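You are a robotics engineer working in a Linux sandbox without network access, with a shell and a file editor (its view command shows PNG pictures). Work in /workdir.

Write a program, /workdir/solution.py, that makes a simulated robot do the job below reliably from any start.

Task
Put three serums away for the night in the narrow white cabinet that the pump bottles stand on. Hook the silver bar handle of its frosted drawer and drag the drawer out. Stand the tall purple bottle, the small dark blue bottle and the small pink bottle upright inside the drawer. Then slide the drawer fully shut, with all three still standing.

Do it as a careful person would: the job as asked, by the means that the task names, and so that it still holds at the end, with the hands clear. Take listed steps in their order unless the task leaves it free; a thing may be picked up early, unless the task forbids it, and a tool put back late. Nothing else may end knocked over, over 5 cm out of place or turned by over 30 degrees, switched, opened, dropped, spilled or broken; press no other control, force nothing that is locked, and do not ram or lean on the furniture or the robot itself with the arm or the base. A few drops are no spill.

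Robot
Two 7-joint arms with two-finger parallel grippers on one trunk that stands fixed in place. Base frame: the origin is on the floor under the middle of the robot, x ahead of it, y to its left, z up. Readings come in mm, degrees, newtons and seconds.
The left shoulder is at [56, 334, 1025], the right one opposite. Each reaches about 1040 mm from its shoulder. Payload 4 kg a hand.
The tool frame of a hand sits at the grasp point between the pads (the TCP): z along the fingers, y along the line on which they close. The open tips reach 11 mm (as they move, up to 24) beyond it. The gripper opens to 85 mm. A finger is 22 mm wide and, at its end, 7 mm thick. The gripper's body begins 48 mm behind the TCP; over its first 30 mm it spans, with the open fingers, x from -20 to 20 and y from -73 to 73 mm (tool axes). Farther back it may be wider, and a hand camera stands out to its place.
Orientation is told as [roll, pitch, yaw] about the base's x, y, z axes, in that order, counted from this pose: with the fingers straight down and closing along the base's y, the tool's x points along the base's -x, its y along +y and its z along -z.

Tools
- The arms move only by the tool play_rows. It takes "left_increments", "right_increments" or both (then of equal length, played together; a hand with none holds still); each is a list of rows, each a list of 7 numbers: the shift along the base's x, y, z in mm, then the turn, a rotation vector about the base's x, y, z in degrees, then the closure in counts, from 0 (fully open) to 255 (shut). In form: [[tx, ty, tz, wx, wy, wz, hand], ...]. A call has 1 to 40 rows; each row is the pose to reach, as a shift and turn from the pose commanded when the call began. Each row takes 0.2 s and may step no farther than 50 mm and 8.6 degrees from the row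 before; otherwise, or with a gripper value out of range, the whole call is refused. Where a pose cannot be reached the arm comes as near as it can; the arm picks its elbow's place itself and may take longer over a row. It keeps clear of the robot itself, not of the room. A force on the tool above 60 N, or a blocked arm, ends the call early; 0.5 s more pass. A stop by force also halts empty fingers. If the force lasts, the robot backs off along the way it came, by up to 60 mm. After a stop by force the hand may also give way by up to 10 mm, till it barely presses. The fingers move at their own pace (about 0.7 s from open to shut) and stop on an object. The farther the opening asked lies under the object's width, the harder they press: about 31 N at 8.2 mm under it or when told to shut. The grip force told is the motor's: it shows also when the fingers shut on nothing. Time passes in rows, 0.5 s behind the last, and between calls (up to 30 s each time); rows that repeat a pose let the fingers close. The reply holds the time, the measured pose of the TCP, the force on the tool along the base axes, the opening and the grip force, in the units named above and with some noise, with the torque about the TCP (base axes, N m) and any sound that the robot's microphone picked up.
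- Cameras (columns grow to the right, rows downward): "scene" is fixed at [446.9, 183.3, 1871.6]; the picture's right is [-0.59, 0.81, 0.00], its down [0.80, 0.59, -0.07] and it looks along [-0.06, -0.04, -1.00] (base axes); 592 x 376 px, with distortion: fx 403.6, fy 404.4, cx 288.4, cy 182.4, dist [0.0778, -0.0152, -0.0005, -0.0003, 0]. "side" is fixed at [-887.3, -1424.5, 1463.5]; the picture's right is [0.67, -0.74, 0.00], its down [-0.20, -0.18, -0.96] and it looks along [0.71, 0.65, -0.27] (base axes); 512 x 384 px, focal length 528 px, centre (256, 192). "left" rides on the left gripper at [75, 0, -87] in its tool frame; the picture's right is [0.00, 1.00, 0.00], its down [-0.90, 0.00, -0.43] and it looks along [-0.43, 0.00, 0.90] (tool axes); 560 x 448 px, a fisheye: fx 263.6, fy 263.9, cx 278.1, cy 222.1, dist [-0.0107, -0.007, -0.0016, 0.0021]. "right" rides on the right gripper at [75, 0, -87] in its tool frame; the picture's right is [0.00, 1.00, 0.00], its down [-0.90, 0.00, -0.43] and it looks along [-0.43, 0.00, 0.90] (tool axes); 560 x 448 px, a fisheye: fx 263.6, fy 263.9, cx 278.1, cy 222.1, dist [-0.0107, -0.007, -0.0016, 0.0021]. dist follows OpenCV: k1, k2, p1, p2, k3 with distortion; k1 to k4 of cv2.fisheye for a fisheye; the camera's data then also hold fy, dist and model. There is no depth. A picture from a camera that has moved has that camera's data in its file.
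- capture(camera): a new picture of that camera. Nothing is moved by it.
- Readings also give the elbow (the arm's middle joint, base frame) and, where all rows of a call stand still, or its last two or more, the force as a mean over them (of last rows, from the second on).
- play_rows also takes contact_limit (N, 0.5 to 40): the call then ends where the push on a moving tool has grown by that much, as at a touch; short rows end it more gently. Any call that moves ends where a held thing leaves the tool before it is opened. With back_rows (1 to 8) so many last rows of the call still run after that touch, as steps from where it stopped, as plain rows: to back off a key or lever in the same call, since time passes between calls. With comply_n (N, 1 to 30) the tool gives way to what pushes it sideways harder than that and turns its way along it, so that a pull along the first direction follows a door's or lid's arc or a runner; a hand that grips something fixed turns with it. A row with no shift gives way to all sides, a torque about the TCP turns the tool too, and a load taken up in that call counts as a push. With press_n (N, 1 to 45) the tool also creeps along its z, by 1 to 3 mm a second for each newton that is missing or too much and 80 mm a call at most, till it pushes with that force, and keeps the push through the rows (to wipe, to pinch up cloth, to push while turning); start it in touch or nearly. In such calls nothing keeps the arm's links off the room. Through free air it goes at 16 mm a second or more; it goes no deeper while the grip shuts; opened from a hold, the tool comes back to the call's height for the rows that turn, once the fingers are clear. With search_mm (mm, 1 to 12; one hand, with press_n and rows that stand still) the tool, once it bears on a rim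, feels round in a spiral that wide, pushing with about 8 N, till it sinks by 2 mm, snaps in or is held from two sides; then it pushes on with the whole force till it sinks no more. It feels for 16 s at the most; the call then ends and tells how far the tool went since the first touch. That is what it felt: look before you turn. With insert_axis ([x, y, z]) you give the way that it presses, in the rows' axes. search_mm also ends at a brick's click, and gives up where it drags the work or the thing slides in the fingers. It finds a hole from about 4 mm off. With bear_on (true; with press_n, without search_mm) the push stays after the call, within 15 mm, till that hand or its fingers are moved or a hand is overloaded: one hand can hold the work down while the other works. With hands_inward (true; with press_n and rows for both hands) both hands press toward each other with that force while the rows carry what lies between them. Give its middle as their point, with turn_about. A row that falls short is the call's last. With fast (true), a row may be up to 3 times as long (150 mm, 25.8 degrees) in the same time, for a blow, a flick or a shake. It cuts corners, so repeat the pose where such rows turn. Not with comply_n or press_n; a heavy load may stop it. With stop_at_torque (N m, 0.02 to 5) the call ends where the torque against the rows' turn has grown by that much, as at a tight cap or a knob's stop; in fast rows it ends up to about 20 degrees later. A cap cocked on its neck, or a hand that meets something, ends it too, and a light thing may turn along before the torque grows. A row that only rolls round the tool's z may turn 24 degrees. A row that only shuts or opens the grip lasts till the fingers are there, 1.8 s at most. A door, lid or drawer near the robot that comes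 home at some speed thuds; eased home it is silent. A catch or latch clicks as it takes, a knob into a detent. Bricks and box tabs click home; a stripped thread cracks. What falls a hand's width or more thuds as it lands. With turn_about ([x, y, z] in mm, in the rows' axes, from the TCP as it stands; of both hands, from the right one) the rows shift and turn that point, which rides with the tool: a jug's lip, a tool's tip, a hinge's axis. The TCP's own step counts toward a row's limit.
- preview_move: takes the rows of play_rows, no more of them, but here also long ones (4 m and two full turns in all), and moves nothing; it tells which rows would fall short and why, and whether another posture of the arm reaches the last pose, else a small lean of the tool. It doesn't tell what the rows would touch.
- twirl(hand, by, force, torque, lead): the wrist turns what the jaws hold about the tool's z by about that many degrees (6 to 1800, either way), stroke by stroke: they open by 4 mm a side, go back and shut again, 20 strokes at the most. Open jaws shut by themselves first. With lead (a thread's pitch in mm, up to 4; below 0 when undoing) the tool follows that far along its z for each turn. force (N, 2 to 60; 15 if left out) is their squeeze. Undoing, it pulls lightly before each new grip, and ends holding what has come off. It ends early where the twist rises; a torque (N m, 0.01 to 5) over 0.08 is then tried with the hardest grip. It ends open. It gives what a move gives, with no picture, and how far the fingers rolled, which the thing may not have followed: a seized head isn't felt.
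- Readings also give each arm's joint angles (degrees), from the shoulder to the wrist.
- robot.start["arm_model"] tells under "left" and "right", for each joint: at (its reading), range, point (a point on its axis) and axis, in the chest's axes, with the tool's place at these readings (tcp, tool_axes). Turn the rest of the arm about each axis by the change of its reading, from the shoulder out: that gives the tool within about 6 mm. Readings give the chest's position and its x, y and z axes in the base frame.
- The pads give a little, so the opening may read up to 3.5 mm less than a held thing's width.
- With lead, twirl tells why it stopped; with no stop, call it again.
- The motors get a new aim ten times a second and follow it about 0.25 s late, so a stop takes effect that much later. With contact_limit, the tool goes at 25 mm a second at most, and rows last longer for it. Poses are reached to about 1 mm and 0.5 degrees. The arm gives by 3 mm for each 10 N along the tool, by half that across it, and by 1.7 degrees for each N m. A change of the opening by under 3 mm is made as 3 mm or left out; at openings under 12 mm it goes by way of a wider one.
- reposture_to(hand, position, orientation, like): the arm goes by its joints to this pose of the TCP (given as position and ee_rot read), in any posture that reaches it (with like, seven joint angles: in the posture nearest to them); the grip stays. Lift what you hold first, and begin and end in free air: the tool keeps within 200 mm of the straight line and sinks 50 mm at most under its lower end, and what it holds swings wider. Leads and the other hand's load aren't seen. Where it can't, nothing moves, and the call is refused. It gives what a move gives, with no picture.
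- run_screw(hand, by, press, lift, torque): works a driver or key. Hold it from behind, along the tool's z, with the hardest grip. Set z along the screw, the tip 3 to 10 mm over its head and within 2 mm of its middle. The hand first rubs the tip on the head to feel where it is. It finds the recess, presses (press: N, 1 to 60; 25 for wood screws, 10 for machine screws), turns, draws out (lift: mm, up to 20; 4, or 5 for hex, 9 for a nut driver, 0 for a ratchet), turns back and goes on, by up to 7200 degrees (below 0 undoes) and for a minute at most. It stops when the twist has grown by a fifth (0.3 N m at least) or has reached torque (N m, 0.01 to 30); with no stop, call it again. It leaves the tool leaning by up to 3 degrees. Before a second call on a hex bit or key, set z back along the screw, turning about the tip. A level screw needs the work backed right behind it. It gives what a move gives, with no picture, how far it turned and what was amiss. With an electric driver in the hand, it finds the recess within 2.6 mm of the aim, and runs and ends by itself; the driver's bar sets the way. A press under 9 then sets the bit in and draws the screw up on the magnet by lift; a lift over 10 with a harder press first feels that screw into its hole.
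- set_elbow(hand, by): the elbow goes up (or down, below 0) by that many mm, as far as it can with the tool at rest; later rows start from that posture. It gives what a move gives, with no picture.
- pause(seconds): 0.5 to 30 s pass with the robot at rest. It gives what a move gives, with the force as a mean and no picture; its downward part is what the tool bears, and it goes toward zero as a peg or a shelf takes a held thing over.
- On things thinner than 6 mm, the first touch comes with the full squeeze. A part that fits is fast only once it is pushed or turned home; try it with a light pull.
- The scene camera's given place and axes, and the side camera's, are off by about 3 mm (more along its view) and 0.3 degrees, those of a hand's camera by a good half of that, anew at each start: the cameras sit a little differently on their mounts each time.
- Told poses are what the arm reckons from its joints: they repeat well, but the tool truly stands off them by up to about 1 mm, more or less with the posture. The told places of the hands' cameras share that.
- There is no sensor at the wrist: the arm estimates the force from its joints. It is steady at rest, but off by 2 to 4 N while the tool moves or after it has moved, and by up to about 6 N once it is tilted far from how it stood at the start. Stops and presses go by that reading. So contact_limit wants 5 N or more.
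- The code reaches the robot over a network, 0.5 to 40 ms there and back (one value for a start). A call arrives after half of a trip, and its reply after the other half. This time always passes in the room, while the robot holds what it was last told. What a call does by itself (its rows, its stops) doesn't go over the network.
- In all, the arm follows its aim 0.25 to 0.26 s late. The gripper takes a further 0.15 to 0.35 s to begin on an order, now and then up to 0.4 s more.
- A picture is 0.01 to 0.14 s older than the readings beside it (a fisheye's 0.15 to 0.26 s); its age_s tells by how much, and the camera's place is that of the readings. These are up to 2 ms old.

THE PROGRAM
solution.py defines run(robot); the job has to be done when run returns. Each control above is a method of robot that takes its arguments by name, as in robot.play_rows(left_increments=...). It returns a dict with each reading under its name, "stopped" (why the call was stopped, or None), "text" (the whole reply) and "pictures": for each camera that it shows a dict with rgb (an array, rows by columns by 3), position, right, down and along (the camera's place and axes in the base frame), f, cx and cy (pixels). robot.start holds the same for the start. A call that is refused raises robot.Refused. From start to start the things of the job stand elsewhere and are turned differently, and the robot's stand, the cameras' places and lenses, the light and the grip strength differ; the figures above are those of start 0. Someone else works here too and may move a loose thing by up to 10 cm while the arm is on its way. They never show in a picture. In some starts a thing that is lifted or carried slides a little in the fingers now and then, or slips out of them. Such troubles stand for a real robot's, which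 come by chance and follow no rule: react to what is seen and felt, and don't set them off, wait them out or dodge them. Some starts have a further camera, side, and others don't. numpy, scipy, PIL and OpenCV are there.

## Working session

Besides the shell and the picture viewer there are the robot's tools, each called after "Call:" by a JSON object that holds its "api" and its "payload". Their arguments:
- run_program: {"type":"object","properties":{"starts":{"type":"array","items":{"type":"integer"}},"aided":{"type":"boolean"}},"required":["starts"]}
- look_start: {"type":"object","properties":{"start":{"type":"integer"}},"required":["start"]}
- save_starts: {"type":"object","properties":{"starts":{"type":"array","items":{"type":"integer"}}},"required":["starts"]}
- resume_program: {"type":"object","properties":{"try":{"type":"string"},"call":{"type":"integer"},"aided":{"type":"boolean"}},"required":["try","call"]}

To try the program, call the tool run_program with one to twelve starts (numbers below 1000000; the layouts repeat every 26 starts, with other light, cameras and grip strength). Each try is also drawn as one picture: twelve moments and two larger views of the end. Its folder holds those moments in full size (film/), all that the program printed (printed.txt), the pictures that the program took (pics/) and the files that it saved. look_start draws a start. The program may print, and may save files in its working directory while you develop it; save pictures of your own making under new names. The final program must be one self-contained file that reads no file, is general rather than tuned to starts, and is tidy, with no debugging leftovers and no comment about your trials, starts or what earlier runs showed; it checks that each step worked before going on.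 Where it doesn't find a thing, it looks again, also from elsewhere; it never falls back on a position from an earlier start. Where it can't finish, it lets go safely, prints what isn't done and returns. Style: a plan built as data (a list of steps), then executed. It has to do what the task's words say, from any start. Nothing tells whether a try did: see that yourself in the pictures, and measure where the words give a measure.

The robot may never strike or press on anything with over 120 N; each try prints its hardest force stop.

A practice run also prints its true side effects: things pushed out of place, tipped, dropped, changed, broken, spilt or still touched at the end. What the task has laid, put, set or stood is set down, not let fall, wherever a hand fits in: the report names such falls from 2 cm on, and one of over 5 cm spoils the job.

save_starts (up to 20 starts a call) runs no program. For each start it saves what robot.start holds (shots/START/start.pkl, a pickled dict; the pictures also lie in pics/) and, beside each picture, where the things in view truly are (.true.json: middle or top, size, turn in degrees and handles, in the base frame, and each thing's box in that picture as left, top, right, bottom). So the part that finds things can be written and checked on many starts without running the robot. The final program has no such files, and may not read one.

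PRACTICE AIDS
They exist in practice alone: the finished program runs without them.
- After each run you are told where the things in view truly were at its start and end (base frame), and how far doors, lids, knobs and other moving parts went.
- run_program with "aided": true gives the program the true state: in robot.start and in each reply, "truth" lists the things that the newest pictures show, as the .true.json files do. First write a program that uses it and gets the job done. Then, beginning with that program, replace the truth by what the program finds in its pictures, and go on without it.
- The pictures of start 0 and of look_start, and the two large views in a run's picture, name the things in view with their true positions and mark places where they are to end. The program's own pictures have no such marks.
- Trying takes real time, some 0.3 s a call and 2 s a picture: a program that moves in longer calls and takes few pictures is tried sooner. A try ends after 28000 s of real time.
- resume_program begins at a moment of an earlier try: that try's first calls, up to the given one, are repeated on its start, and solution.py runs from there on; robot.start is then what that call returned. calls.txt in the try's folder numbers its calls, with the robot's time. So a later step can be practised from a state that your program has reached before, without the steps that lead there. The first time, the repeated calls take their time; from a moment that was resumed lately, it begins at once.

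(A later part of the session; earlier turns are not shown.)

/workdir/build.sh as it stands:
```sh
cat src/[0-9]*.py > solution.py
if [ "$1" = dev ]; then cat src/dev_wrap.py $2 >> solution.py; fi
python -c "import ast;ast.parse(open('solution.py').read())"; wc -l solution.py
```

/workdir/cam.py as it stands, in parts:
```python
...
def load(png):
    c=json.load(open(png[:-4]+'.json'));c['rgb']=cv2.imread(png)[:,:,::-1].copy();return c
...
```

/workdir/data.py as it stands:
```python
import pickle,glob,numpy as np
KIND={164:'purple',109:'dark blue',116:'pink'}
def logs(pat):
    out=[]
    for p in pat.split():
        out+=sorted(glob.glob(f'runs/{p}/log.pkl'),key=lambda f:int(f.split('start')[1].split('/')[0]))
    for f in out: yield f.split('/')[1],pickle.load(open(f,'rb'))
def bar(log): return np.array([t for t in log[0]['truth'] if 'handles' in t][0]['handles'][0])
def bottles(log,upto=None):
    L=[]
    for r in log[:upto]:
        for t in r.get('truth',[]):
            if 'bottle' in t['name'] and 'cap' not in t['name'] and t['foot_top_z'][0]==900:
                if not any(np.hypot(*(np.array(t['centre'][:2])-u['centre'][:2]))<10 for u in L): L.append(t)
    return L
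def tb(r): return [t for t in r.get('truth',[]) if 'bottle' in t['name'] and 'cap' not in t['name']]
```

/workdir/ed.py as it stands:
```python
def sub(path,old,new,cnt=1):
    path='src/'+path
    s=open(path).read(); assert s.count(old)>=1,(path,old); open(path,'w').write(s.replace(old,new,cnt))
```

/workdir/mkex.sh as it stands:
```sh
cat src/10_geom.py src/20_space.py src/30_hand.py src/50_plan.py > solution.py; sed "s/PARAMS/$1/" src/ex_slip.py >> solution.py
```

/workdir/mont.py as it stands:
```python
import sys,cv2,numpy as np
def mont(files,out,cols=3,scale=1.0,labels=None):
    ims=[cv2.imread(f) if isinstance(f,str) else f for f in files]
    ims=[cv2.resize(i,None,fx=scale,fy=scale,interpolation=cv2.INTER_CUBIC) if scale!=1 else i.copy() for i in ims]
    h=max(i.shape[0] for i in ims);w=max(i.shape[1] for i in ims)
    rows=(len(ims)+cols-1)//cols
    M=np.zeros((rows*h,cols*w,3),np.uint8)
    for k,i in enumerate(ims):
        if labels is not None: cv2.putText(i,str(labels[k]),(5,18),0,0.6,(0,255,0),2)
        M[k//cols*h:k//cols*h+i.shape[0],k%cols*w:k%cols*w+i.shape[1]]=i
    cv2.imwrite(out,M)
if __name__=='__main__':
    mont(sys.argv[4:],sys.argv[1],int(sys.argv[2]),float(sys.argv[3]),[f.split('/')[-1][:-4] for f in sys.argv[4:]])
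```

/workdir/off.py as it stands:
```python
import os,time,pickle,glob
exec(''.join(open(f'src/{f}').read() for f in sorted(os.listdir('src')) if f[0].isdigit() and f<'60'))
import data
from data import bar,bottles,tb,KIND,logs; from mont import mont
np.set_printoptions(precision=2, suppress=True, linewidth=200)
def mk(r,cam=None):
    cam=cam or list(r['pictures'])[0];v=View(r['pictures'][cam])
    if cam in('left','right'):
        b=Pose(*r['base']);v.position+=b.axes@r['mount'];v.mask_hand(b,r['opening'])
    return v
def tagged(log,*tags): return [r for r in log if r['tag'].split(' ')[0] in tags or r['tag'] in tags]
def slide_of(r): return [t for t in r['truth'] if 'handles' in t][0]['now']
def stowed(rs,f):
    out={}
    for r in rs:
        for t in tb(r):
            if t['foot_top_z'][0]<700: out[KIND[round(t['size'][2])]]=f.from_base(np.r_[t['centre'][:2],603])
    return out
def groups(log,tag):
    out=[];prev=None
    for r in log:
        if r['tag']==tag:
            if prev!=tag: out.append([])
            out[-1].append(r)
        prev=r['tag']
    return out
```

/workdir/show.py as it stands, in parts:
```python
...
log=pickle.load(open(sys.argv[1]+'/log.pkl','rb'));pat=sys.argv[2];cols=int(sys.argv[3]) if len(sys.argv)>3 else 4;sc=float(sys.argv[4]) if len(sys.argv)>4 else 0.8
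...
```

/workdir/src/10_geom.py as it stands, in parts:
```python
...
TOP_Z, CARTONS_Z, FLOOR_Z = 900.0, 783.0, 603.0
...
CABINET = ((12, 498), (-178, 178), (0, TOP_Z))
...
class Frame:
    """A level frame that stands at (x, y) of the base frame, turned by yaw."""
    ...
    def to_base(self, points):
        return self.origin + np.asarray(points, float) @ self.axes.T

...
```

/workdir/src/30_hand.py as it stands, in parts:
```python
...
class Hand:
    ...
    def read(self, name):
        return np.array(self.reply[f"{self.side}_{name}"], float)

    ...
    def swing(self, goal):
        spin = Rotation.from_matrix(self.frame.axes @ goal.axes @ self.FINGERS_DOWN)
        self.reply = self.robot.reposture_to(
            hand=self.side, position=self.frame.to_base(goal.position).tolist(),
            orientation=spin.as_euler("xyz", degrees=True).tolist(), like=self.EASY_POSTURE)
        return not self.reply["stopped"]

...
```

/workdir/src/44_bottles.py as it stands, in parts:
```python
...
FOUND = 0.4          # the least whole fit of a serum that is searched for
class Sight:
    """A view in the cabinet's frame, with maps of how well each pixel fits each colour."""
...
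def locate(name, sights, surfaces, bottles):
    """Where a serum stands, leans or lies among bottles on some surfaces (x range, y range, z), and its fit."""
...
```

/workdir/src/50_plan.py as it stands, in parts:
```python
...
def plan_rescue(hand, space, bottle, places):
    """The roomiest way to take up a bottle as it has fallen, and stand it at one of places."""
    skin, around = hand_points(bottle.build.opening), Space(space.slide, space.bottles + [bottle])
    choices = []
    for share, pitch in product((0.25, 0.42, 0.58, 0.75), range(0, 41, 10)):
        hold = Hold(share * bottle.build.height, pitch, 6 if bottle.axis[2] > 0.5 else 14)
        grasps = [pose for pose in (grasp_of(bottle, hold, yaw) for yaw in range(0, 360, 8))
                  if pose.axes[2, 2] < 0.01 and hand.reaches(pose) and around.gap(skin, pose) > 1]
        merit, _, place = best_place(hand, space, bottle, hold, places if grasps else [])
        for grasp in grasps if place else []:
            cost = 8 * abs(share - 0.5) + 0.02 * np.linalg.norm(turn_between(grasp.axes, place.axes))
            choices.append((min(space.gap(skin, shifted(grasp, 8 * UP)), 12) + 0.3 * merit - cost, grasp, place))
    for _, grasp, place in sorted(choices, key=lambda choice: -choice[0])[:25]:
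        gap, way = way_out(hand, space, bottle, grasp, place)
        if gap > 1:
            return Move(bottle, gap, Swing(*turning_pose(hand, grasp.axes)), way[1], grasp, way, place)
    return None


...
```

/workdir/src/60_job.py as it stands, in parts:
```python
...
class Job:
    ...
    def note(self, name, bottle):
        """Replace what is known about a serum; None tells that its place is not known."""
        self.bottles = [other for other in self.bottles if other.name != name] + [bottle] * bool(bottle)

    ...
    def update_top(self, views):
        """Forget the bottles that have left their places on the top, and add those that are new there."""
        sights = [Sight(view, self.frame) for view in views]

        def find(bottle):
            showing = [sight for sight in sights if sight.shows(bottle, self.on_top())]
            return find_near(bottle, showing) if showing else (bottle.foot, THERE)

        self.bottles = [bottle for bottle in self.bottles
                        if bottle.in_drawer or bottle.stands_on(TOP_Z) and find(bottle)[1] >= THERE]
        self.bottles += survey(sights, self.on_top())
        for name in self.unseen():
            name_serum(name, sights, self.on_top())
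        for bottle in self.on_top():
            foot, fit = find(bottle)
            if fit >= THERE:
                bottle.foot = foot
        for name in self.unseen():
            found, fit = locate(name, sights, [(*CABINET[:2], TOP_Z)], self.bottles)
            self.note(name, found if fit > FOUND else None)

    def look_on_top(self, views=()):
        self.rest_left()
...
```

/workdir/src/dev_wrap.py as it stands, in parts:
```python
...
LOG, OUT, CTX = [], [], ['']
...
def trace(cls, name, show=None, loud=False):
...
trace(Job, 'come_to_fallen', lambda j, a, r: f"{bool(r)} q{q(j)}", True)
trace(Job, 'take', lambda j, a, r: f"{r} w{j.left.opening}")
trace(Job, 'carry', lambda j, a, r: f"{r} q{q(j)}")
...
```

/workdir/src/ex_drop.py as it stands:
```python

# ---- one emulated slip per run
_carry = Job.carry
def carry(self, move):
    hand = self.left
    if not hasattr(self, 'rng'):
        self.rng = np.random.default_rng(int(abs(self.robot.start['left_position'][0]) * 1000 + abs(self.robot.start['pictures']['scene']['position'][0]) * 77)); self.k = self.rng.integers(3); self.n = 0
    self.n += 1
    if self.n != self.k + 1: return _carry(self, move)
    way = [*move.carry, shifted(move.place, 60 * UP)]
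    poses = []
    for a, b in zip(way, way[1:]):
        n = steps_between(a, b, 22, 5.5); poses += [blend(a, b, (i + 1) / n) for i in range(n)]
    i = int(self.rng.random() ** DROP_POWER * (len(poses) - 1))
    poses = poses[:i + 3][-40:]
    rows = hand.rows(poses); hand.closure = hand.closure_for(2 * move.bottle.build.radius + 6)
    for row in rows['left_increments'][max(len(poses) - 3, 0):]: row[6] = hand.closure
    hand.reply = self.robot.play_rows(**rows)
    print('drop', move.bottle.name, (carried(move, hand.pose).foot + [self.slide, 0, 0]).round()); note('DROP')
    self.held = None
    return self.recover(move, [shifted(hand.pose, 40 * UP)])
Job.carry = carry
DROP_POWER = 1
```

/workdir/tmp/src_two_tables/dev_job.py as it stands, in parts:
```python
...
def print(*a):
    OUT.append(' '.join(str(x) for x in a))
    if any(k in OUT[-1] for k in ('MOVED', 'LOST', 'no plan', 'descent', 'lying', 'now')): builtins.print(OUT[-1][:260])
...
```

```bash
cd /workdir && python - <<'E'
from ed import sub
sub('60_job.py', """            self.note(name, found if fit > FOUND else None)

    def look_on_top""", """            self.note(name, found if fit > 1.5 * FOUND else None)

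    def look_on_top""")
sub('30_hand.py', """        self.reply = self.robot.reposture_to(
            hand=self.side, position=self.frame.to_base(goal.position).tolist(),
            orientation=spin.as_euler("xyz", degrees=True).tolist(), like=self.EASY_POSTURE)
""", """        order = dict(hand=self.side, position=self.frame.to_base(goal.position).tolist(),
                     orientation=spin.as_euler("xyz", degrees=True).tolist())
        try:
            self.reply = self.robot.reposture_to(**order, like=self.EASY_POSTURE)
        except self.robot.Refused:
            self.reply = self.robot.reposture_to(**order)
""")
sub('50_plan.py', "range(0, 41, 10)):", "range(2, 39, 9)):")
sub('dev_wrap.py', "trace(Job, 'take',", "trace(Hand, 'swing', lambda h, a, r: str(h.read('joint angles').round().astype(int).tolist()) if CTX[-1].startswith(('carry', 'come_to_fallen')) else None)\ntrace(Job, 'take',")
E
sed -i 's/^DROP_POWER = .*/DROP_POWER = 1.5/' src/ex_drop.py; sh build.sh dev src/ex_drop.py
```

```text
1346 solution.py
```

Call:
{"api": "run_program", "payload": {"starts": [0,1,2,3,4,5,6,7], "aided": true}}

```text
start 0: the program ran to its end; ended at 319 s after 189 calls; force stops 0; side effects: serum tipped; serum was dropped, not set down; serum bottle was let fall 33 cm into its place; picture: runs/022_start0/film.png
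truly, at the start (base frame, mm): serum cabinet drawer middle [829.0, 172.0, 647.0], slid to 0.0 (shut 0.0, open 330.0); serum bottle middle [661.0, 151.0, 982.0], turned 42.0 degrees; serum bottle middle [706.0, 114.0, 955.0], turned -135.0 degrees; serum bottle middle [868.0, -8.0, 958.0], turned -64.0 degrees
truly, at the end (base frame, mm): serum cabinet drawer middle [602.0, -56.0, 647.0], slid to 321.8 (shut 0.0, open 330.0); serum bottle middle [654.0, -138.0, 622.0], turned -54.0 degrees; serum cabinet drawer inside top [632.0, -25.0, 603.0], turned -45.0 degrees; serum bottle middle [550.0, -136.0, 658.0], turned 177.0 degrees; serum bottle middle [524.0, -59.0, 661.0], turned -86.0 degrees; serum bottle cap middle [550.0, -136.0, 703.0], turned 177.0 degrees; serum bottle cap middle [742.0, 288.0, 1016.0], turned -53.0 degrees; serum bottle middle [742.0, 288.0, 963.0], turned -53.0 degrees; hydra serum box middle [624.0, 10.0, 693.0], turned -47.0 degrees; calm serum box middle [667.0, -33.0, 693.0], turned -43.0 degrees; firming serum box middle [582.0, 51.0, 693.0], turned -42.0 degrees; serum bottle cap middle [709.0, -98.0, 622.0], turned -54.0 degrees; cleanser bottle middle [829.0, 361.0, 984.0], turned -41.0 degrees; serum bottle middle [745.0, 209.0, 959.0], turned -55.0 degrees; serum bottle middle [804.0, 237.0, 965.0], turned -57.0 degrees; daily toner box middle [729.0, -44.0, 693.0], turned -39.0 degrees
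truly, parts that move: serum cabinet drawer slides from 0 (shut) to 330 (open) mm: 0 at the start, 0 to 321.8 on the way, 321.8 at the end; backrest release lever turns from 0 (shut) to 25 (open) degrees: -0 at the start, -0 to -0 on the way, -0 at the end
drop purple [103. -85. 896.]
recover purple  [1.6s]
look_on_top  [2.9s]
Stopped: the purple bottle is out of the fingers reach. Not done: stand the third serum in the drawer; slide the drawer shut; take the hand off the bar.

start 1: the program ran to its end; ended at 382 s after 233 calls; force stops 0; side effects: serum tipped; picture: runs/022_start1/film.png
truly, at the start (base frame, mm): serum cabinet drawer middle [829.0, 172.0, 647.0], slid to 0.0 (shut 0.0, open 330.0); serum bottle middle [672.0, 165.0, 982.0], turned 176.0 degrees; serum bottle middle [793.0, 129.0, 955.0], turned -135.0 degrees; serum bottle middle [789.0, 69.0, 958.0], turned 48.0 degrees; serum bottle cap middle [672.0, 165.0, 1051.0], turned 176.0 degrees
truly, at the end (base frame, mm): serum cabinet drawer middle [601.0, -56.0, 647.0], slid to 322.8 (shut 0.0, open 330.0); serum bottle middle [592.0, -180.0, 685.0], turned 131.0 degrees; serum cabinet drawer inside top [632.0, -26.0, 603.0], turned -45.0 degrees; serum bottle middle [824.0, 74.0, 915.0], turned -147.0 degrees; serum bottle middle [619.0, -113.0, 661.0], turned -10.0 degrees; serum bottle cap middle [592.0, -180.0, 754.0], turned 131.0 degrees; hydra serum box middle [623.0, 9.0, 693.0], turned -47.0 degrees; calm serum box middle [666.0, -33.0, 693.0], turned -43.0 degrees; serum bottle cap middle [829.0, 303.0, 1016.0], turned -53.0 degrees; firming serum box middle [581.0, 50.0, 693.0], turned -42.0 degrees; daily toner box middle [708.0, -77.0, 693.0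], turned -46.0 degrees; serum bottle middle [829.0, 303.0, 963.0], turned -53.0 degrees; serum bottle middle [832.0, 223.0, 959.0], turned -55.0 degrees; hydra serum box middle [683.0, 68.0, 693.0], turned -47.0 degrees; calm serum box middle [726.0, 26.0, 693.0], turned -48.0 degrees; cleanser bottle middle [916.0, 376.0, 984.0], turned -41.0 degrees
truly, parts that move: serum cabinet drawer slides from 0 (shut) to 330 (open) mm: 0 at the start, 0 to 322.8 on the way, 322.8 at the end; backrest release lever turns from 0 (shut) to 25 (open) degrees: -0 at the start, -0 to -0 on the way, -0 at the end
look_on_top  [5.8s]
recover dark blue  [8.4s]
look_on_top  [5.9s]
Stopped: the dark blue bottle is out of the fingers reach. Not done: stand the third serum in the drawer; slide the drawer shut; take the hand off the bar.

start 2: the program ran to its end; ended at 310 s after 189 calls; force stops 0; side effects: serum was dropped, not set down; serum bottle was let fall 34 cm into its place; picture: runs/022_start2/film.png
truly, at the start (base frame, mm): serum cabinet drawer middle [935.0, 137.0, 647.0], slid to 0.0 (shut 0.0, open 330.0); serum bottle middle [757.0, 166.0, 982.0], turned -163.0 degrees; serum bottle middle [803.0, 88.0, 955.0], turned -135.0 degrees; serum bottle middle [950.0, -32.0, 958.0], turned -81.0 degrees; serum bottle cap middle [757.0, 166.0, 1051.0], turned -163.0 degrees
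truly, at the end (base frame, mm): serum cabinet drawer middle [708.0, -91.0, 647.0], slid to 321.5 (shut 0.0, open 330.0); serum bottle middle [693.0, -248.0, 685.0], turned 157.0 degrees; serum cabinet drawer inside top [739.0, -60.0, 603.0], turned -45.0 degrees; serum bottle middle [724.0, -146.0, 658.0], turned -146.0 degrees; serum bottle middle [655.0, -171.0, 661.0], turned -129.0 degrees; serum bottle cap middle [692.0, -279.0, 746.0], turned 157.0 degrees; serum bottle cap middle [724.0, -146.0, 703.0], turned -146.0 degrees; hydra serum box middle [730.0, -25.0, 693.0], turned -47.0 degrees; calm serum box middle [773.0, -68.0, 693.0], turned -43.0 degrees; firming serum box middle [688.0, 16.0, 693.0], turned -42.0 degrees; daily toner box middle [815.0, -111.0, 693.0], turned -46.0 degrees; serum bottle cap middle [839.0, 261.0, 1016.0], turned -53.0 degrees; serum bottle middle [839.0, 261.0, 963.0], turned -53.0 degrees; cleanser bottle cap middle [927.0, 335.0, 1053.0], turned -41.0 degrees; hydra serum box middle [790.0, 34.0, 693.0], turned -47.0 degrees; calm serum box middle [833.0, -8.0, 693.0], turned -48.0 degrees
truly, parts that move: serum cabinet drawer slides from 0 (shut) to 330 (open) mm: 0 at the start, 0 to 321.5 on the way, 321.5 at the end; backrest release lever turns from 0 (shut) to 25 (open) degrees: -0 at the start, -0 to -0 on the way, -0 at the end
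drop purple [101. -85. 959.]
recover purple  [1.6s]
look_on_top  [2.7s]
Stopped: the purple bottle is out of the fingers reach. Not done: stand the third serum in the drawer; slide the drawer shut; take the hand off the bar.

start 3: the program ran to its end; ended at 417 s after 225 calls; force stops 0; side effects: serum was dropped, not set down; serum bottle was let fall 39 cm into its place; picture: runs/022_start3/film.png
truly, at the start (base frame, mm): serum cabinet drawer middle [900.0, 172.0, 647.0], slid to 0.0 (shut 0.0, open 330.0); serum bottle middle [876.0, -18.0, 982.0], turned -150.0 degrees; serum bottle middle [866.0, 131.0, 955.0], turned -135.0 degrees; serum bottle middle [752.0, 163.0, 958.0], turned 79.0 degrees
truly, at the end (base frame, mm): serum cabinet drawer middle [900.0, 172.0, 647.0], slid to -0.0 (shut 0.0, open 330.0); serum bottle middle [891.0, 46.0, 685.0], turned -46.0 degrees; serum bottle middle [919.0, 113.0, 658.0], turned 158.0 degrees; serum bottle middle [847.0, 92.0, 661.0], turned 25.0 degrees; serum bottle cap middle [891.0, 46.0, 754.0], turned -46.0 degrees; serum bottle cap middle [919.0, 113.0, 703.0], turned 158.0 degrees; calm serum box middle [961.0, 197.0, 693.0], turned -50.0 degrees; hydra serum box middle [922.0, 238.0, 693.0], turned -47.0 degrees; firming serum box middle [880.0, 279.0, 693.0], turned -42.0 degrees; daily toner box middle [1010.0, 155.0, 693.0], turned -48.0 degrees; serum bottle cap middle [902.0, 305.0, 1016.0], turned -53.0 degrees; serum bottle middle [905.0, 225.0, 959.0], turned -55.0 degrees; hydra serum box middle [982.0, 296.0, 693.0], turned -47.0 degrees; calm serum box middle [1024.0, 255.0, 693.0], turned -48.0 degrees; daily toner box middle [1067.0, 214.0, 693.0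], turned -47.0 degrees; firming serum box middle [941.0, 340.0, 693.0], turned -45.0 degrees
truly, parts that move: serum cabinet drawer slides from 0 (shut) to 330 (open) mm: 0 at the start, 0 to 321.8 on the way, -0 at the end; backrest release lever turns from 0 (shut) to 25 (open) degrees: -0 at the start, -0 to -0 on the way, -0 at the end
drop purple [102. -85. 918.]
recover purple  [1.6s]
come_to_fallen purple True q[38, 82, 0, 35, -3, 54, -65] [0.1s]
The three serums stand in the drawer, and it is shut.

start 4: the program ran to its end; ended at 304 s after 189 calls; force stops 0; side effects: serum tipped; picture: runs/022_start4/film.png
truly, at the start (base frame, mm): serum cabinet drawer middle [900.0, 172.0, 647.0], slid to 0.0 (shut 0.0, open 330.0); serum bottle middle [738.0, 205.0, 982.0], turned 66.0 degrees; serum bottle middle [836.0, 100.0, 955.0], turned -135.0 degrees; serum bottle middle [868.0, 41.0, 958.0], turned 128.0 degrees; serum bottle cap middle [738.0, 205.0, 1051.0], turned 66.0 degrees; serum bottle cap middle [836.0, 100.0, 1000.0], turned -135.0 degrees
truly, at the end (base frame, mm): serum cabinet drawer middle [675.0, -54.0, 647.0], slid to 318.6 (shut 0.0, open 330.0); serum bottle middle [711.0, -172.0, 621.0], turned 135.0 degrees; serum cabinet drawer inside top [705.0, -23.0, 603.0], turned -45.0 degrees; serum bottle middle [694.0, -110.0, 658.0], turned -131.0 degrees; serum bottle middle [625.0, -133.0, 661.0], turned 78.0 degrees; serum bottle cap middle [694.0, -110.0, 703.0], turned -131.0 degrees; serum bottle cap middle [759.0, -123.0, 621.0], turned 135.0 degrees; hydra serum box middle [697.0, 12.0, 693.0], turned -48.0 degrees; calm serum box middle [740.0, -30.0, 693.0], turned -43.0 degrees; daily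 toner box middle [782.0, -74.0, 693.0], turned -46.0 degrees; firming serum box middle [664.0, 62.0, 693.0], turned 5.0 degrees; serum bottle cap middle [870.0, 274.0, 1016.0], turned -53.0 degrees; serum bottle middle [870.0, 274.0, 963.0], turned -53.0 degrees; hydra serum box middle [757.0, 71.0, 693.0], turned -47.0 degrees; calm serum box middle [799.0, 29.0, 693.0], turned -48.0 degrees; cleanser bottle cap middle [959.0, 348.0, 1053.0], turned -41.0 degrees
truly, parts that move: serum cabinet drawer slides from 0 (shut) to 330 (open) mm: 0 at the start, 0 to 318.6 on the way, 318.6 at the end; backrest release lever turns from 0 (shut) to 25 (open) degrees: -0 at the start, -0 to -0 on the way, -0 at the end
drop purple [300.  51. 961.]
recover purple  [1.6s]
look_on_top  [2.8s]
Stopped: the purple bottle is out of the fingers reach. Not done: stand the third serum in the drawer; slide the drawer shut; take the hand off the bar.

start 5: the program ran to its end; ended at 347 s after 213 calls; force stops 0; side effects: serum tipped; serum was dropped, not set down; serum bottle was let fall 5 cm into its place; picture: runs/022_start5/film.png
truly, at the start (base frame, mm): serum cabinet drawer middle [829.0, 172.0, 647.0], slid to 0.0 (shut 0.0, open 330.0); serum bottle middle [807.0, 60.0, 982.0], turned -175.0 degrees; serum bottle middle [718.0, 54.0, 955.0], turned -135.0 degrees; serum bottle middle [701.0, 197.0, 958.0], turned -39.0 degrees; serum bottle cap middle [754.0, 228.0, 1016.0], turned -53.0 degrees; serum bottle cap middle [718.0, 54.0, 1000.0], turned -135.0 degrees; serum bottle middle [754.0, 228.0, 963.0], turned -53.0 degrees; serum bottle middle [757.0, 148.0, 959.0], turned -55.0 degrees; serum bottle cap middle [807.0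, 60.0, 1051.0], turned -175.0 degrees
truly, at the end (base frame, mm): serum cabinet drawer middle [602.0, -56.0, 647.0], slid to 321.7 (shut 0.0, open 330.0); serum bottle middle [590.0, -181.0, 685.0], turned 147.0 degrees; serum cabinet drawer inside top [632.0, -25.0, 603.0], turned -45.0 degrees; serum bottle middle [618.0, -112.0, 658.0], turned -141.0 degrees; serum bottle middle [625.0, 134.0, 915.0], turned -67.0 degrees; serum bottle cap middle [590.0, -181.0, 754.0], turned 147.0 degrees; serum bottle cap middle [618.0, -112.0, 703.0], turned -141.0 degrees; serum bottle cap middle [754.0, 228.0, 1016.0], turned -53.0 degrees; cleanser bottle cap middle [841.0, 301.0, 1053.0], turned -41.0 degrees; hydra serum box middle [624.0, 10.0, 693.0], turned -47.0 degrees; calm serum box middle [667.0, -33.0, 693.0], turned -43.0 degrees; firming serum box middle [582.0, 51.0, 693.0], turned -42.0 degrees; daily toner box middle [709.0, -76.0, 693.0], turned -46.0 degrees; serum bottle cap middle [879.0, 345.0, 1048.0], turned -50.0 degrees; serum bottle middle [754.0, 228.0, 963.0], turned -53.0 degrees; cleanser bottle middle [841.0, 301.0, 984.0], turned -41.0 degrees
truly, parts that move: serum cabinet drawer slides from 0 (shut) to 330 (open) mm: 0 at the start, 0 to 321.7 on the way, 321.7 at the end; backrest release lever turns from 0 (shut) to 25 (open) degrees: -0 at the start, -0 to -0 on the way, -0 at the end
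drop pink [409.  90. 961.]
look_on_top  [6.6s]
recover pink  [10.1s]
look_on_top  [6.1s]
Stopped: the pink bottle is not in sight. Not done: stand the third serum in the drawer; slide the drawer shut; take the hand off the bar.

start 6: the program ran to its end; ended at 569 s after 291 calls; force stops 0; side effects: serum was dropped, not set down; serum bottle was let fall 17 cm into its place; picture: runs/022_start6/film.png
truly, at the start (base frame, mm): serum cabinet drawer middle [900.0, 172.0, 647.0], slid to 0.0 (shut 0.0, open 330.0); serum bottle middle [846.0, 3.0, 982.0], turned -114.0 degrees; serum bottle middle [864.0, 129.0, 955.0], turned -135.0 degrees; serum bottle middle [938.0, 2.0, 958.0], turned 106.0 degrees
truly, at the end (base frame, mm): serum cabinet drawer middle [900.0, 172.0, 647.0], slid to -0.0 (shut 0.0, open 330.0); serum bottle middle [828.0, 161.0, 685.0], turned -91.0 degrees; serum bottle middle [915.0, 115.0, 658.0], turned -152.0 degrees; serum bottle middle [840.0, 101.0, 661.0], turned 84.0 degrees; serum bottle cap middle [828.0, 161.0, 754.0], turned -91.0 degrees; serum bottle cap middle [915.0, 115.0, 703.0], turned -152.0 degrees; hydra serum box middle [922.0, 238.0, 693.0], turned -47.0 degrees; calm serum box middle [965.0, 195.0, 693.0], turned -43.0 degrees; firming serum box middle [880.0, 279.0, 693.0], turned -42.0 degrees; daily toner box middle [1007.0, 151.0, 693.0], turned -46.0 degrees; serum bottle cap middle [899.0, 303.0, 1016.0], turned -53.0 degrees; serum bottle middle [903.0, 223.0, 959.0], turned -55.0 degrees; hydra serum box middle [982.0, 296.0, 693.0], turned -47.0 degrees; calm serum box middle [1024.0, 255.0, 693.0], turned -48.0 degrees; daily toner box middle [1067.0, 214.0,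 693.0], turned -47.0 degrees; firming serum box middle [941.0, 340.0, 693.0], turned -45.0 degrees
truly, parts that move: serum cabinet drawer slides from 0 (shut) to 330 (open) mm: 0 at the start, 0 to 321.7 on the way, -0 at the end; backrest release lever turns from 0 (shut) to 25 (open) degrees: -0 at the start, -0 to -0 on the way, -0 at the end
drop pink [103. -22. 748.]
recover pink  [3.6s]
come_to_fallen purple True q[2, 88, -49, 79, 51, -19, 25] [0.1s]
come_to_fallen pink True q[-1, 87, -51, 79, 19, 2, 60] [0.1s]
come_to_fallen purple True q[22, 83, -34, 42, 9, 40, 55] [0.1s]
The three serums stand in the drawer, and it is shut.

start 7: the program ran to its end; ended at 311 s after 189 calls; force stops 0; side effects: serum tipped; serum was dropped, not set down; serum bottle was let fall 35 cm into its place; picture: runs/022_start7/film.png
truly, at the start (base frame, mm): serum cabinet drawer middle [865.0, 207.0, 647.0], slid to 0.0 (shut 0.0, open 330.0); serum bottle middle [652.0, 212.0, 982.0], turned -71.0 degrees; serum bottle middle [729.0, 162.0, 955.0], turned -135.0 degrees; serum bottle middle [815.0, 131.0, 958.0], turned 55.0 degrees; serum bottle cap middle [652.0, 212.0, 1051.0], turned -71.0 degrees; serum bottle cap middle [729.0, 162.0, 1000.0], turned -135.0 degrees
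truly, at the end (base frame, mm): serum cabinet drawer middle [639.0, -18.0, 647.0], slid to 318.6 (shut 0.0, open 330.0); serum bottle middle [632.0, -142.0, 685.0], turned -121.0 degrees; serum cabinet drawer inside top [670.0, 12.0, 603.0], turned -45.0 degrees; serum bottle middle [659.0, -78.0, 658.0], turned -151.0 degrees; serum bottle middle [653.0, -50.0, 617.0], turned 101.0 degrees; serum bottle cap middle [632.0, -142.0, 754.0], turned -121.0 degrees; serum bottle cap middle [659.0, -78.0, 703.0], turned -151.0 degrees; serum bottle cap middle [764.0, 336.0, 1016.0], turned -53.0 degrees; cleanser bottle cap middle [852.0, 410.0, 1053.0], turned -41.0 degrees; serum bottle middle [764.0, 336.0, 963.0], turned -53.0 degrees; hydra serum box middle [662.0, 48.0, 693.0], turned -47.0 degrees; calm serum box middle [708.0, 6.0, 693.0], turned -39.0 degrees; firming serum box middle [619.0, 89.0, 693.0], turned -42.0 degrees; daily toner box middle [747.0, -39.0, 693.0], turned -46.0 degrees; serum bottle middle [768.0, 256.0, 959.0], turned -55.0 degrees; serum bottle cap middle [889.0, 453.0, 1048.0], turned -50.0 degrees
truly, parts that move: serum cabinet drawer slides from 0 (shut) to 330 (open) mm: 0 at the start, 0 to 318.6 on the way, 318.6 at the end; backrest release lever turns from 0 (shut) to 25 (open) degrees: -0 at the start, -0 to -0 on the way, -0 at the end
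drop pink [146. -23. 961.]
recover pink  [4.0s]
look_on_top  [2.9s]
Stopped: the pink bottle is out of the fingers reach. Not done: stand the third serum in the drawer; slide the drawer shut; take the hand off the bar.
```

```bash
cd /workdir; for s in 1 5; do echo "== $s"; tail -n +22 runs/022_start$s/out.txt | cut -c1-170; done
```

```text
== 1
   locate purple [-216.5  -88.3  603. ] tilt 0 F 0.77
   known purple 0.70
   locate dark blue [-274.3 -138.   611.8] tilt 36 F 0.16
look_in_drawer ['purple'] [2.5s]
   near dark blue [-7.3 -3.1  0. ] 0.18
   locate dark blue [137.8 -14.  915. ] tilt 90 F 0.68
update_top 5 views 16 bottles unseen [] frame [687.8  30.6  44.7] [5.4s]
look_on_top  [5.8s]
recover dark blue  [8.4s]
take dark blue None w85.1 [8.4s]
choose pink [ 98.3 -47.  900. ]  gap 17 yaw -25 pitch 35 away [ 0.  0. 60.] place [168.6 -50.3 674.5] p35 [1.9s]
   near pink [-0.6  2.2  0. ] 1.82
   near pink [ 0.6 -0.   0. ] 1.11
   near pink [-1.7  0.4  0. ] 1.08
come_to_standing pink True q[23, 53, -26, 68, 85, 60, -101] [0.4s]
sag pink 25.0 [0.1s]
   stop set_down stopped in row 10 (left hand): the force on the tool changed by as much as was asked; the commanded pose now l
   stop set_down stopped in row 3 (left hand): the force on the tool changed by as much as was asked; the commanded pose now li
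set_down [-1.   0.2 22.7] [0.0s]
take pink False w46.4 [0.2s]
choose pink [ 98.3 -44.8 900. ]  gap 17 yaw -25 pitch 35 away [ 0.  0. 60.] place [168.6 -50.3 674.5] p35 [1.9s]
   near pink [-1.2 -0.5  0. ] 1.74
   near pink [0.3 0.7 0. ] 1.11
   near pink [-1.2 -0.4  0. ] 1.17
come_to_standing pink True q[31, 50, -10, 68, 74, 52, -100] [0.4s]
sag pink -0.5 [0.0s]
take pink True w29.4 [0.1s]
   stop set_down stopped in row 23 (left hand): the force on the tool changed by as much as was asked; the commanded pose now l
set_down [ 0.3 -0.  -0.3] [0.0s]
carry pink True q[24, 49, -30, 103, 136, 37, -132] [0.1s]
   locate pink [-150.3  -58.2  603. ] tilt 0 F 1.15
   known pink 1.04
   locate purple [-217.3  -88.6  603. ] tilt 0 F 0.72
   known purple 0.65
look_in_drawer ['pink', 'purple'] [2.8s]
choose NONE [0.1s]
   locate dark blue [138.2 -14.6 915. ] tilt 90 F 0.79
update_top 5 views 16 bottles unseen [] frame [687.8  30.6  44.7] [5.5s]
look_on_top  [5.9s]
   locate pink [-150.4  -58.4  603. ] tilt 0 F 1.22
   known pink 1.10
   locate purple [-216.7  -86.8  603. ] tilt 0 F 0.72
   known purple 0.65
look_in_drawer ['pink', 'purple'] [2.3s]
choose NONE [0.1s]
== 5
take dark blue True w29.6 [0.1s]
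   stop set_down stopped in row 23 (left hand): the force on the tool changed by as much as was asked; the commanded pose now l
set_down [ 0.3 -0.1  0.3] [0.0s]
carry dark blue True q[70, 51, 43, 105, 25, -24, -55] [0.1s]
   locate dark blue [-148.8  -54.6  603. ] tilt 0 F 0.71
   known dark blue 0.64
   locate purple [-218.2  -84.1  603. ] tilt 0 F 0.69
   known purple 0.62
look_in_drawer ['dark blue', 'purple'] [2.4s]
choose pink [127.1 105.5 900. ]  gap 16 yaw -21 pitch 35 away [ 0.  0. 60.] place [106.  -17.5 674.5] p35 [1.6s]
   near pink [-1.2  0.1  0. ] 1.52
   near pink [ 2.  -0.4  0. ] 1.19
   near pink [-1.2 -0.5  0. ] 1.02
come_to_standing pink True q[-3, 50, -58, 97, 105, 77, -117] [0.4s]
sag pink -2.0 [0.0s]
take pink True w29.6 [0.1s]
DROP
   locate dark blue [-149.6  -54.3  603. ] tilt 0 F 0.71
   known dark blue 0.64
   locate purple [-217.   -83.2  603. ] tilt 0 F 0.69
   known purple 0.62
   locate pink [-211.4 -139.4  606.9] tilt 15 F 0.27
look_in_drawer ['dark blue', 'purple'] [3.5s]
   near pink [ 2.4 -6.2  0. ] 0.19
   locate pink [ 84.6  95.6 915. ] tilt 90 F 0.41
update_top 5 views 15 bottles unseen ['pink'] frame [686.   33.5  44.9] [6.1s]
look_on_top  [6.6s]
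recover pink  [10.1s]
choose NONE [0.0s]
   locate pink [ 86.8  94.8 915. ] tilt 90 F 0.36
update_top 5 views 15 bottles unseen ['pink'] frame [686.   33.5  44.9] [5.7s]
look_on_top  [6.1s]
   locate dark blue [-149.4  -54.   603. ] tilt 0 F 0.70
   known dark blue 0.63
   locate purple [-217.3  -82.9  603. ] tilt 0 F 0.69
   known purple 0.62
   locate pink [-223.1 -136.6  606.5] tilt 14 F 0.26
look_in_drawer ['dark blue', 'purple'] [3.8s]
choose NONE [0.0s]
```

```bash
cd /workdir && for s in 0 2 3 4 6 7; do echo "== $s"; grep -E "DROP|locate|choose|fallen|swing|take|carry|tour|stop" runs/022_start$s/out.txt | sed -n '/DROP/,$p' | grep -v "stop set_down" | cut -c1-150 | head -24; done
```

```text
== 0
DROP
   locate purple [-226.4  -71.7  621.5] tilt 90 F 0.72
choose dark blue [ 71.5  44.5 900. ]  gap 18 yaw -64 pitch 35 away [ 0.  0. 60.] place [106.  -17.5 674.5] p35 [2.0s]
take dark blue True w29.6 [0.1s]
carry dark blue True q[11, 49, -29, 104, 57, -18, -15] [0.1s]
   locate dark blue [-217.   -22.4  603. ] tilt 0 F 0.61
   locate purple [-227.1  -74.2  621.5] tilt 90 F 0.68
choose pink [ 100.8 -155.7  900. ]  gap 6 yaw -68 pitch 40 away [ 0.  0. 60.] place [140.   54.6 675. ] p40 [3.0s]
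take pink True w29.2 [0.2s]
carry pink True q[-2, 54, -61, 120, 138, 42, -108] [0.1s]
   locate pink [-180.    51.4  603. ] tilt 0 F 0.66
   locate dark blue [-216.7  -22.7  603. ] tilt 0 F 0.56
   locate purple [-226.9  -74.9  621.5] tilt 90 F 0.71
choose NONE [0.3s]
   locate pink [-180.4   51.4  603. ] tilt 0 F 0.62
   locate dark blue [-216.9  -22.5  603. ] tilt 0 F 0.54
   locate purple [-227.1  -74.3  621.5] tilt 90 F 0.70
choose NONE [0.3s]
== 2
DROP
   locate purple [-221.8  -75.4  611.4] tilt 27 F 0.77
choose dark blue [ 73.2  56.5 900. ]  gap 23 yaw -63 pitch 35 away [ 0.  0. 60.] place [168.6 -50.3 674.5] p35 [1.7s]
take dark blue True w29.5 [0.1s]
carry dark blue True q[24, 57, -28, 80, 120, 25, -109] [0.1s]
   locate dark blue [-149.   -54.9  603. ] tilt 0 F 0.80
   locate purple [-217.3  -79.1  611.2] tilt 26 F 0.76
choose pink [  92.5 -129.7  900. ]  gap 16 yaw -67 pitch 30 away [ 0.  0. 60.] place [106.1 -17.3 674.1] p30 [1.6s]
take pink True w29.5 [0.1s]
carry pink True q[-3, 72, -61, 82, 64, 5, 2] [0.1s]
   locate pink [-216.8  -23.3  603. ] tilt 0 F 0.68
   locate dark blue [-148.7  -54.9  603. ] tilt 0 F 0.82
   locate purple [-219.4  -71.4  612.1] tilt 30 F 0.72
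choose NONE [0.3s]
   locate pink [-216.8  -22.8  603. ] tilt 0 F 0.67
   locate dark blue [-149.1  -54.7  603. ] tilt 0 F 0.77
   locate purple [-219.3  -71.5  612. ] tilt 29 F 0.72
choose NONE [0.3s]
== 3
DROP
   locate purple [-245.6  -26.7  621.5] tilt 87 F 0.64
choose purple [-245.6  -26.7  621.5] [ 1.  -0.3  0. ] gap 1 yaw -100 pitch 81 away [  2.1  11.4 219.7] place [ 355.  -111.   944.2] p2 [2.1s]
swing [42, 16, -3, 92, -1, 63, -74] [0.0s]
come_to_fallen purple True q[38, 82, 0, 35, -3, 54, -65] [0.1s]
take purple True w34.8 [0.0s]
swing [70, 17, 34, 93, 98, 41, -114] [0.0s]
carry purple True q[55, 57, 40, 63, 91, 27, -131] [0.1s]
choose purple [  44.8 -120.1  899.7]  gap 18 yaw -68 pitch 35 away [ 0.  0. 60.] place [103.4 -80.3 717.3] p35 [0.6s]
take purple True w34.8 [0.1s]
carry purple True q[11, 60, -39, 81, 78, -1, -35] [0.1s]
   locate purple [-217.3  -88.4  603. ] tilt 0 F 0.78
choose dark blue [146.9  -6.3 900. ]  gap 15 yaw -7 pitch 30 away [ 0.  0. 60.] place [168.6 -50.  674.1] p30 [1.3s]
take dark blue True w29.6 [0.2s]
carry dark blue True q[5, 72, -66, 94, 142, 55, -100] [0.1s]
   locate dark blue [-148.8  -60.5  603. ] tilt 0 F 0.90
   locate purple [-217.3  -88.5  603. ] tilt 0 F 0.75
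choose pink [ 88.9  96.1 900. ]  gap 16 yaw -59 pitch 35 away [ 0.  0. 60.] place [106.  -17.5 674.5] p35 [1.5s]
take pink True w29.6 [0.1s]
carry pink True q[-5, 66, -58, 90, 76, 7, -15] [0.1s]
   locate dark blue [-149.2  -60.2  603. ] tilt 0 F 0.86
   locate pink [-216.6  -23.5  603. ] tilt 0 F 0.61
   locate purple [-217.8  -89.7  603. ] tilt 0 F 0.55
== 4
DROP
   locate purple [-261.8 -108.3  621.5] tilt 88 F 1.01
choose dark blue [101.5  -6.2 900. ]  gap 21 yaw -78 pitch 35 away [ 0.  0. 60.] place [168.6 -50.3 674.5] p35 [1.7s]
take dark blue True w29.3 [0.1s]
carry dark blue True q[23, 52, -24, 91, 134, 26, -126] [0.1s]
   locate dark blue [-145.2  -55.4  603. ] tilt 0 F 0.78
   locate purple [-261.9 -109.3  621.5] tilt 87 F 0.68
choose pink [ 83.3 -70.1 900. ]  gap 16 yaw -65 pitch 35 away [ 0.  0. 60.] place [106.  -17.5 674.5] p35 [2.1s]
take pink True w29.6 [0.1s]
carry pink True q[-6, 68, -62, 89, 76, 10, -12] [0.1s]
   locate pink [-210.4  -22.4  603. ] tilt 0 F 0.93
   locate dark blue [-145.6  -55.4  603. ] tilt 0 F 0.76
   locate purple [-262.2 -106.5  621.5] tilt 89 F 0.67
choose NONE [0.3s]
   locate pink [-210.9  -22.1  603. ] tilt 0 F 0.87
   locate dark blue [-145.1  -55.1  603. ] tilt 0 F 0.74
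   locate purple [-262.1 -115.6  621.5] tilt 86 F 0.70
choose NONE [0.3s]
== 6
DROP
   locate purple [-225.2 -120.1  608.2] tilt 16 F 0.54
   locate dark blue [-149.5  -53.4  603. ] tilt 0 F 0.77
   locate pink [-216.6  -19.9  603. ] tilt 0 F 0.70
choose purple [-225.2 -120.1  608.2] [0.1 0.3 1. ] gap 12 yaw -111 pitch 22 away [  0.   0. 220.] place [103.9 -80.7 737.9] p38 [1.2s]
swing [6, 25, -56, 91, 22, 7, 2] [0.0s]
come_to_fallen purple True q[2, 88, -49, 79, 51, -19, 25] [0.1s]
take purple True w36.5 [0.0s]
carry purple True q[4, 68, -56, 74, 39, 16, 20] [0.1s]
   locate dark blue [-150.   -53.7  603. ] tilt 0 F 0.81
   locate purple [-205.   -54.5  614.3] tilt 38 F 0.72
   locate pink [-217.5  -19.7  603. ] tilt 0 F 0.66
choose pink [-217.5  -19.7  603. ]  gap 12 yaw -120 pitch 38 away [  0.   0. 220.] place [106.5  -8.  674. ] p38 [3.9s]
swing [8, 24, -52, 91, -3, 24, 28] [0.0s]
come_to_fallen pink True q[-1, 87, -51, 79, 19, 2, 60] [0.1s]
take pink True w29.3 [0.0s]
carry pink True q[-4, 64, -55, 84, 11, 16, 54] [0.1s]
   locate dark blue [-150.6  -54.   603. ] tilt 0 F 0.79
   locate purple [-204.4  -53.4  614.4] tilt 38 F 0.72
   locate pink [-214.7  -11.5  603. ] tilt 0 F 0.67
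choose purple [-204.4  -53.4  614.4] [-0.4 -0.5  0.8] gap 3 yaw -128 pitch 58 away [ 24.6  31.5 216.3] place [ 360.3 -116.4  975.6] p20 [2.2s]
swing [13, 22, -44, 92, -2, 45, 32] [0.0s]
come_to_fallen purple True q[22, 83, -34, 42, 9, 40, 55] [0.1s]
take purple True w34.3 [0.0s]
== 7
DROP
   locate dark blue [-147.3  -57.3  603. ] tilt 0 F 0.62
   locate purple [-214.2  -84.1  603. ] tilt 0 F 0.58
   locate pink [-180.5    1.2  618. ] tilt 90 F 0.74
choose NONE [0.2s]
   locate dark blue [-149.2  -57.3  603. ] tilt 0 F 0.66
   locate purple [-212.4  -82.9  603. ] tilt 0 F 0.54
   locate pink [-181.1   -0.3  618. ] tilt 90 F 0.73
choose NONE [0.2s]
```

```bash
cd /workdir && cat show.py; head -22 runs/022_start1/out.txt | tail -9 | cut -c1-170; python - <<'E'
import pickle
L=pickle.load(open('runs/022_start1/log.pkl','rb'))
print([r['tag'] for r in L])
E
```

```text
import sys,pickle,re
from mont import mont
log=pickle.load(open(sys.argv[1]+'/log.pkl','rb'));pat=sys.argv[2];cols=int(sys.argv[3]) if len(sys.argv)>3 else 4;sc=float(sys.argv[4]) if len(sys.argv)>4 else 0.8
ims=[];lab=[]
for i,r in enumerate(log):
    for k,c in r.get('pictures',{}).items():
        t=f"{i} {r['tag']} {k}"
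        if re.search(pat,t): ims.append(c['rgb'][:,:,::-1].copy());lab.append(t)
print(lab);mont(ims,'tmp/m.png',cols,sc,lab)
   known purple 0.72
look_in_drawer ['purple'] [1.5s]
choose dark blue [144.5  -8.3 900. ]  gap 9 yaw -101 pitch 35 away [ 9.1 49.2 60. ] place [168.6 -50.3 674.5] p35 [1.1s]
   near dark blue [0.2 0.3 0. ] 1.42
   near dark blue [-0.3  0.6  0. ] 1.22
   near dark blue [0.4 1.2 0. ] 0.91
come_to_standing dark blue True q[-30, 78, -91, 69, 60, 42, 24] [0.4s]
   stop take dark blue stopped in row 7 (left hand): the held thing left the tool; the commanded pose is now the measured one
   locate purple [-216.5  -88.3  603. ] tilt 0 F 0.77
['start', '', '', '', '', '', '', 'sight_neighbours purple', 'sight_neighbours purple', 'come_to_standing purple', 'take purple', 'look_in_drawer', 'look_in_drawer', 'look_in_drawer', 'sight_neighbours dark blue', 'sight_neighbours dark blue', 'come_to_standing dark blue', 'look_in_drawer', 'look_in_drawer', 'look_in_drawer', 'look_on_top', 'look_on_top', 'look_on_top', 'look_on_top', 'look_on_top', 'sight_neighbours pink', 'sight_neighbours pink', 'come_to_standing pink', 'take pink', 'sight_neighbours pink', 'sight_neighbours pink', 'come_to_standing pink', 'take pink', 'look_in_drawer', 'look_in_drawer', 'look_in_drawer', 'look_on_top', 'look_on_top', 'look_on_top', 'look_on_top', 'look_on_top', 'look_in_drawer', 'look_in_drawer', 'look_in_drawer']
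```

```bash
cd /workdir && python show.py runs/022_start1 '^(20|21|22|23|24|16) ' 3 0.8
```

```text
['16 come_to_standing dark blue left', '20 look_on_top left', '21 look_on_top left', '22 look_on_top left', '23 look_on_top left', '24 look_on_top left']
```

View /workdir/tmp/m.png

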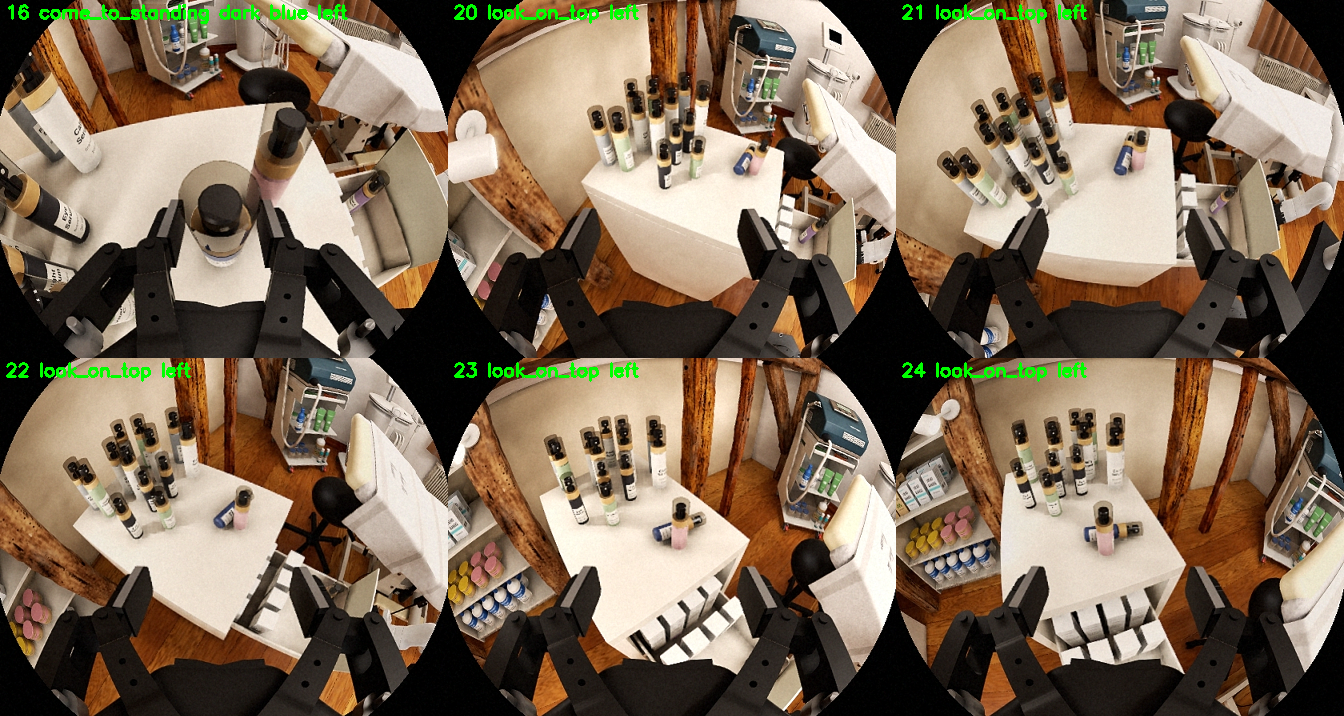

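```bash
cd /workdir && cat > t_top5.py <<'E'
from off import *
log=pickle.load(open('runs/022_start5/log.pkl','rb'))
f=Frame(686,33.5,44.9)
for g in groups(log,'look_on_top'):
    s=[Sight(mk(r),f) for r in g]
    for rng in (CABINET[:2],((-20,500),(-205,205))):
        b,fit=locate('pink',s,[(*rng,TOP_Z)],[])
        print(b.foot,b.axis,fit,[[round(float(x(b)),2) for x in (k.collar_fit,k.body_fit,k.pump_fit,k.outline_fit)] for k in s])
E
python t_top5.py; python show.py runs/022_start5 'look_on_top' 5 0.6
```

```text
[ 83.62  95.12 915.  ] [-0.94  0.35  0.  ] 0.38208436965942383 [[0.0, 0.0, 0.0, 0.13], [0.73, 0.54, 0.1, -0.08], [0.89, 0.23, 0.42, 0.04], [0.91, 0.39, 0.75, 0.11], [0.0, 0.0, 0.0, 0.64], [0.0, 0.0, 0.0, 0.18], [0.69, 0.31, 0.07, -0.15], [0.86, 0.12, 0.43, 0.01], [0.93, 0.4, 0.76, 0.09], [0.0, 0.0, 0.0, 0.55]]
[132.73  32.   900.  ] [-0. -0.  1.] 0.2432025119662285 [[0.75, 0.0, 0.58, 0.81], [0.59, 0.0, 0.69, 0.79], [0.58, 0.0, 0.7, 0.52], [0.73, 0.0, 0.74, 0.56], [0.63, 0.0, 0.65, 0.43], [0.68, 0.0, 0.59, 0.83], [0.62, 0.0, 0.61, 0.74], [0.58, 0.0, 0.65, 0.5], [0.76, 0.0, 0.74, 0.49], [0.7, 0.0, 0.72, 0.5]]
['28 look_on_top left', '29 look_on_top left', '30 look_on_top left', '31 look_on_top left', '32 look_on_top left', '33 look_on_top left', '34 look_on_top left', '35 look_on_top left', '36 look_on_top left', '37 look_on_top left']
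```

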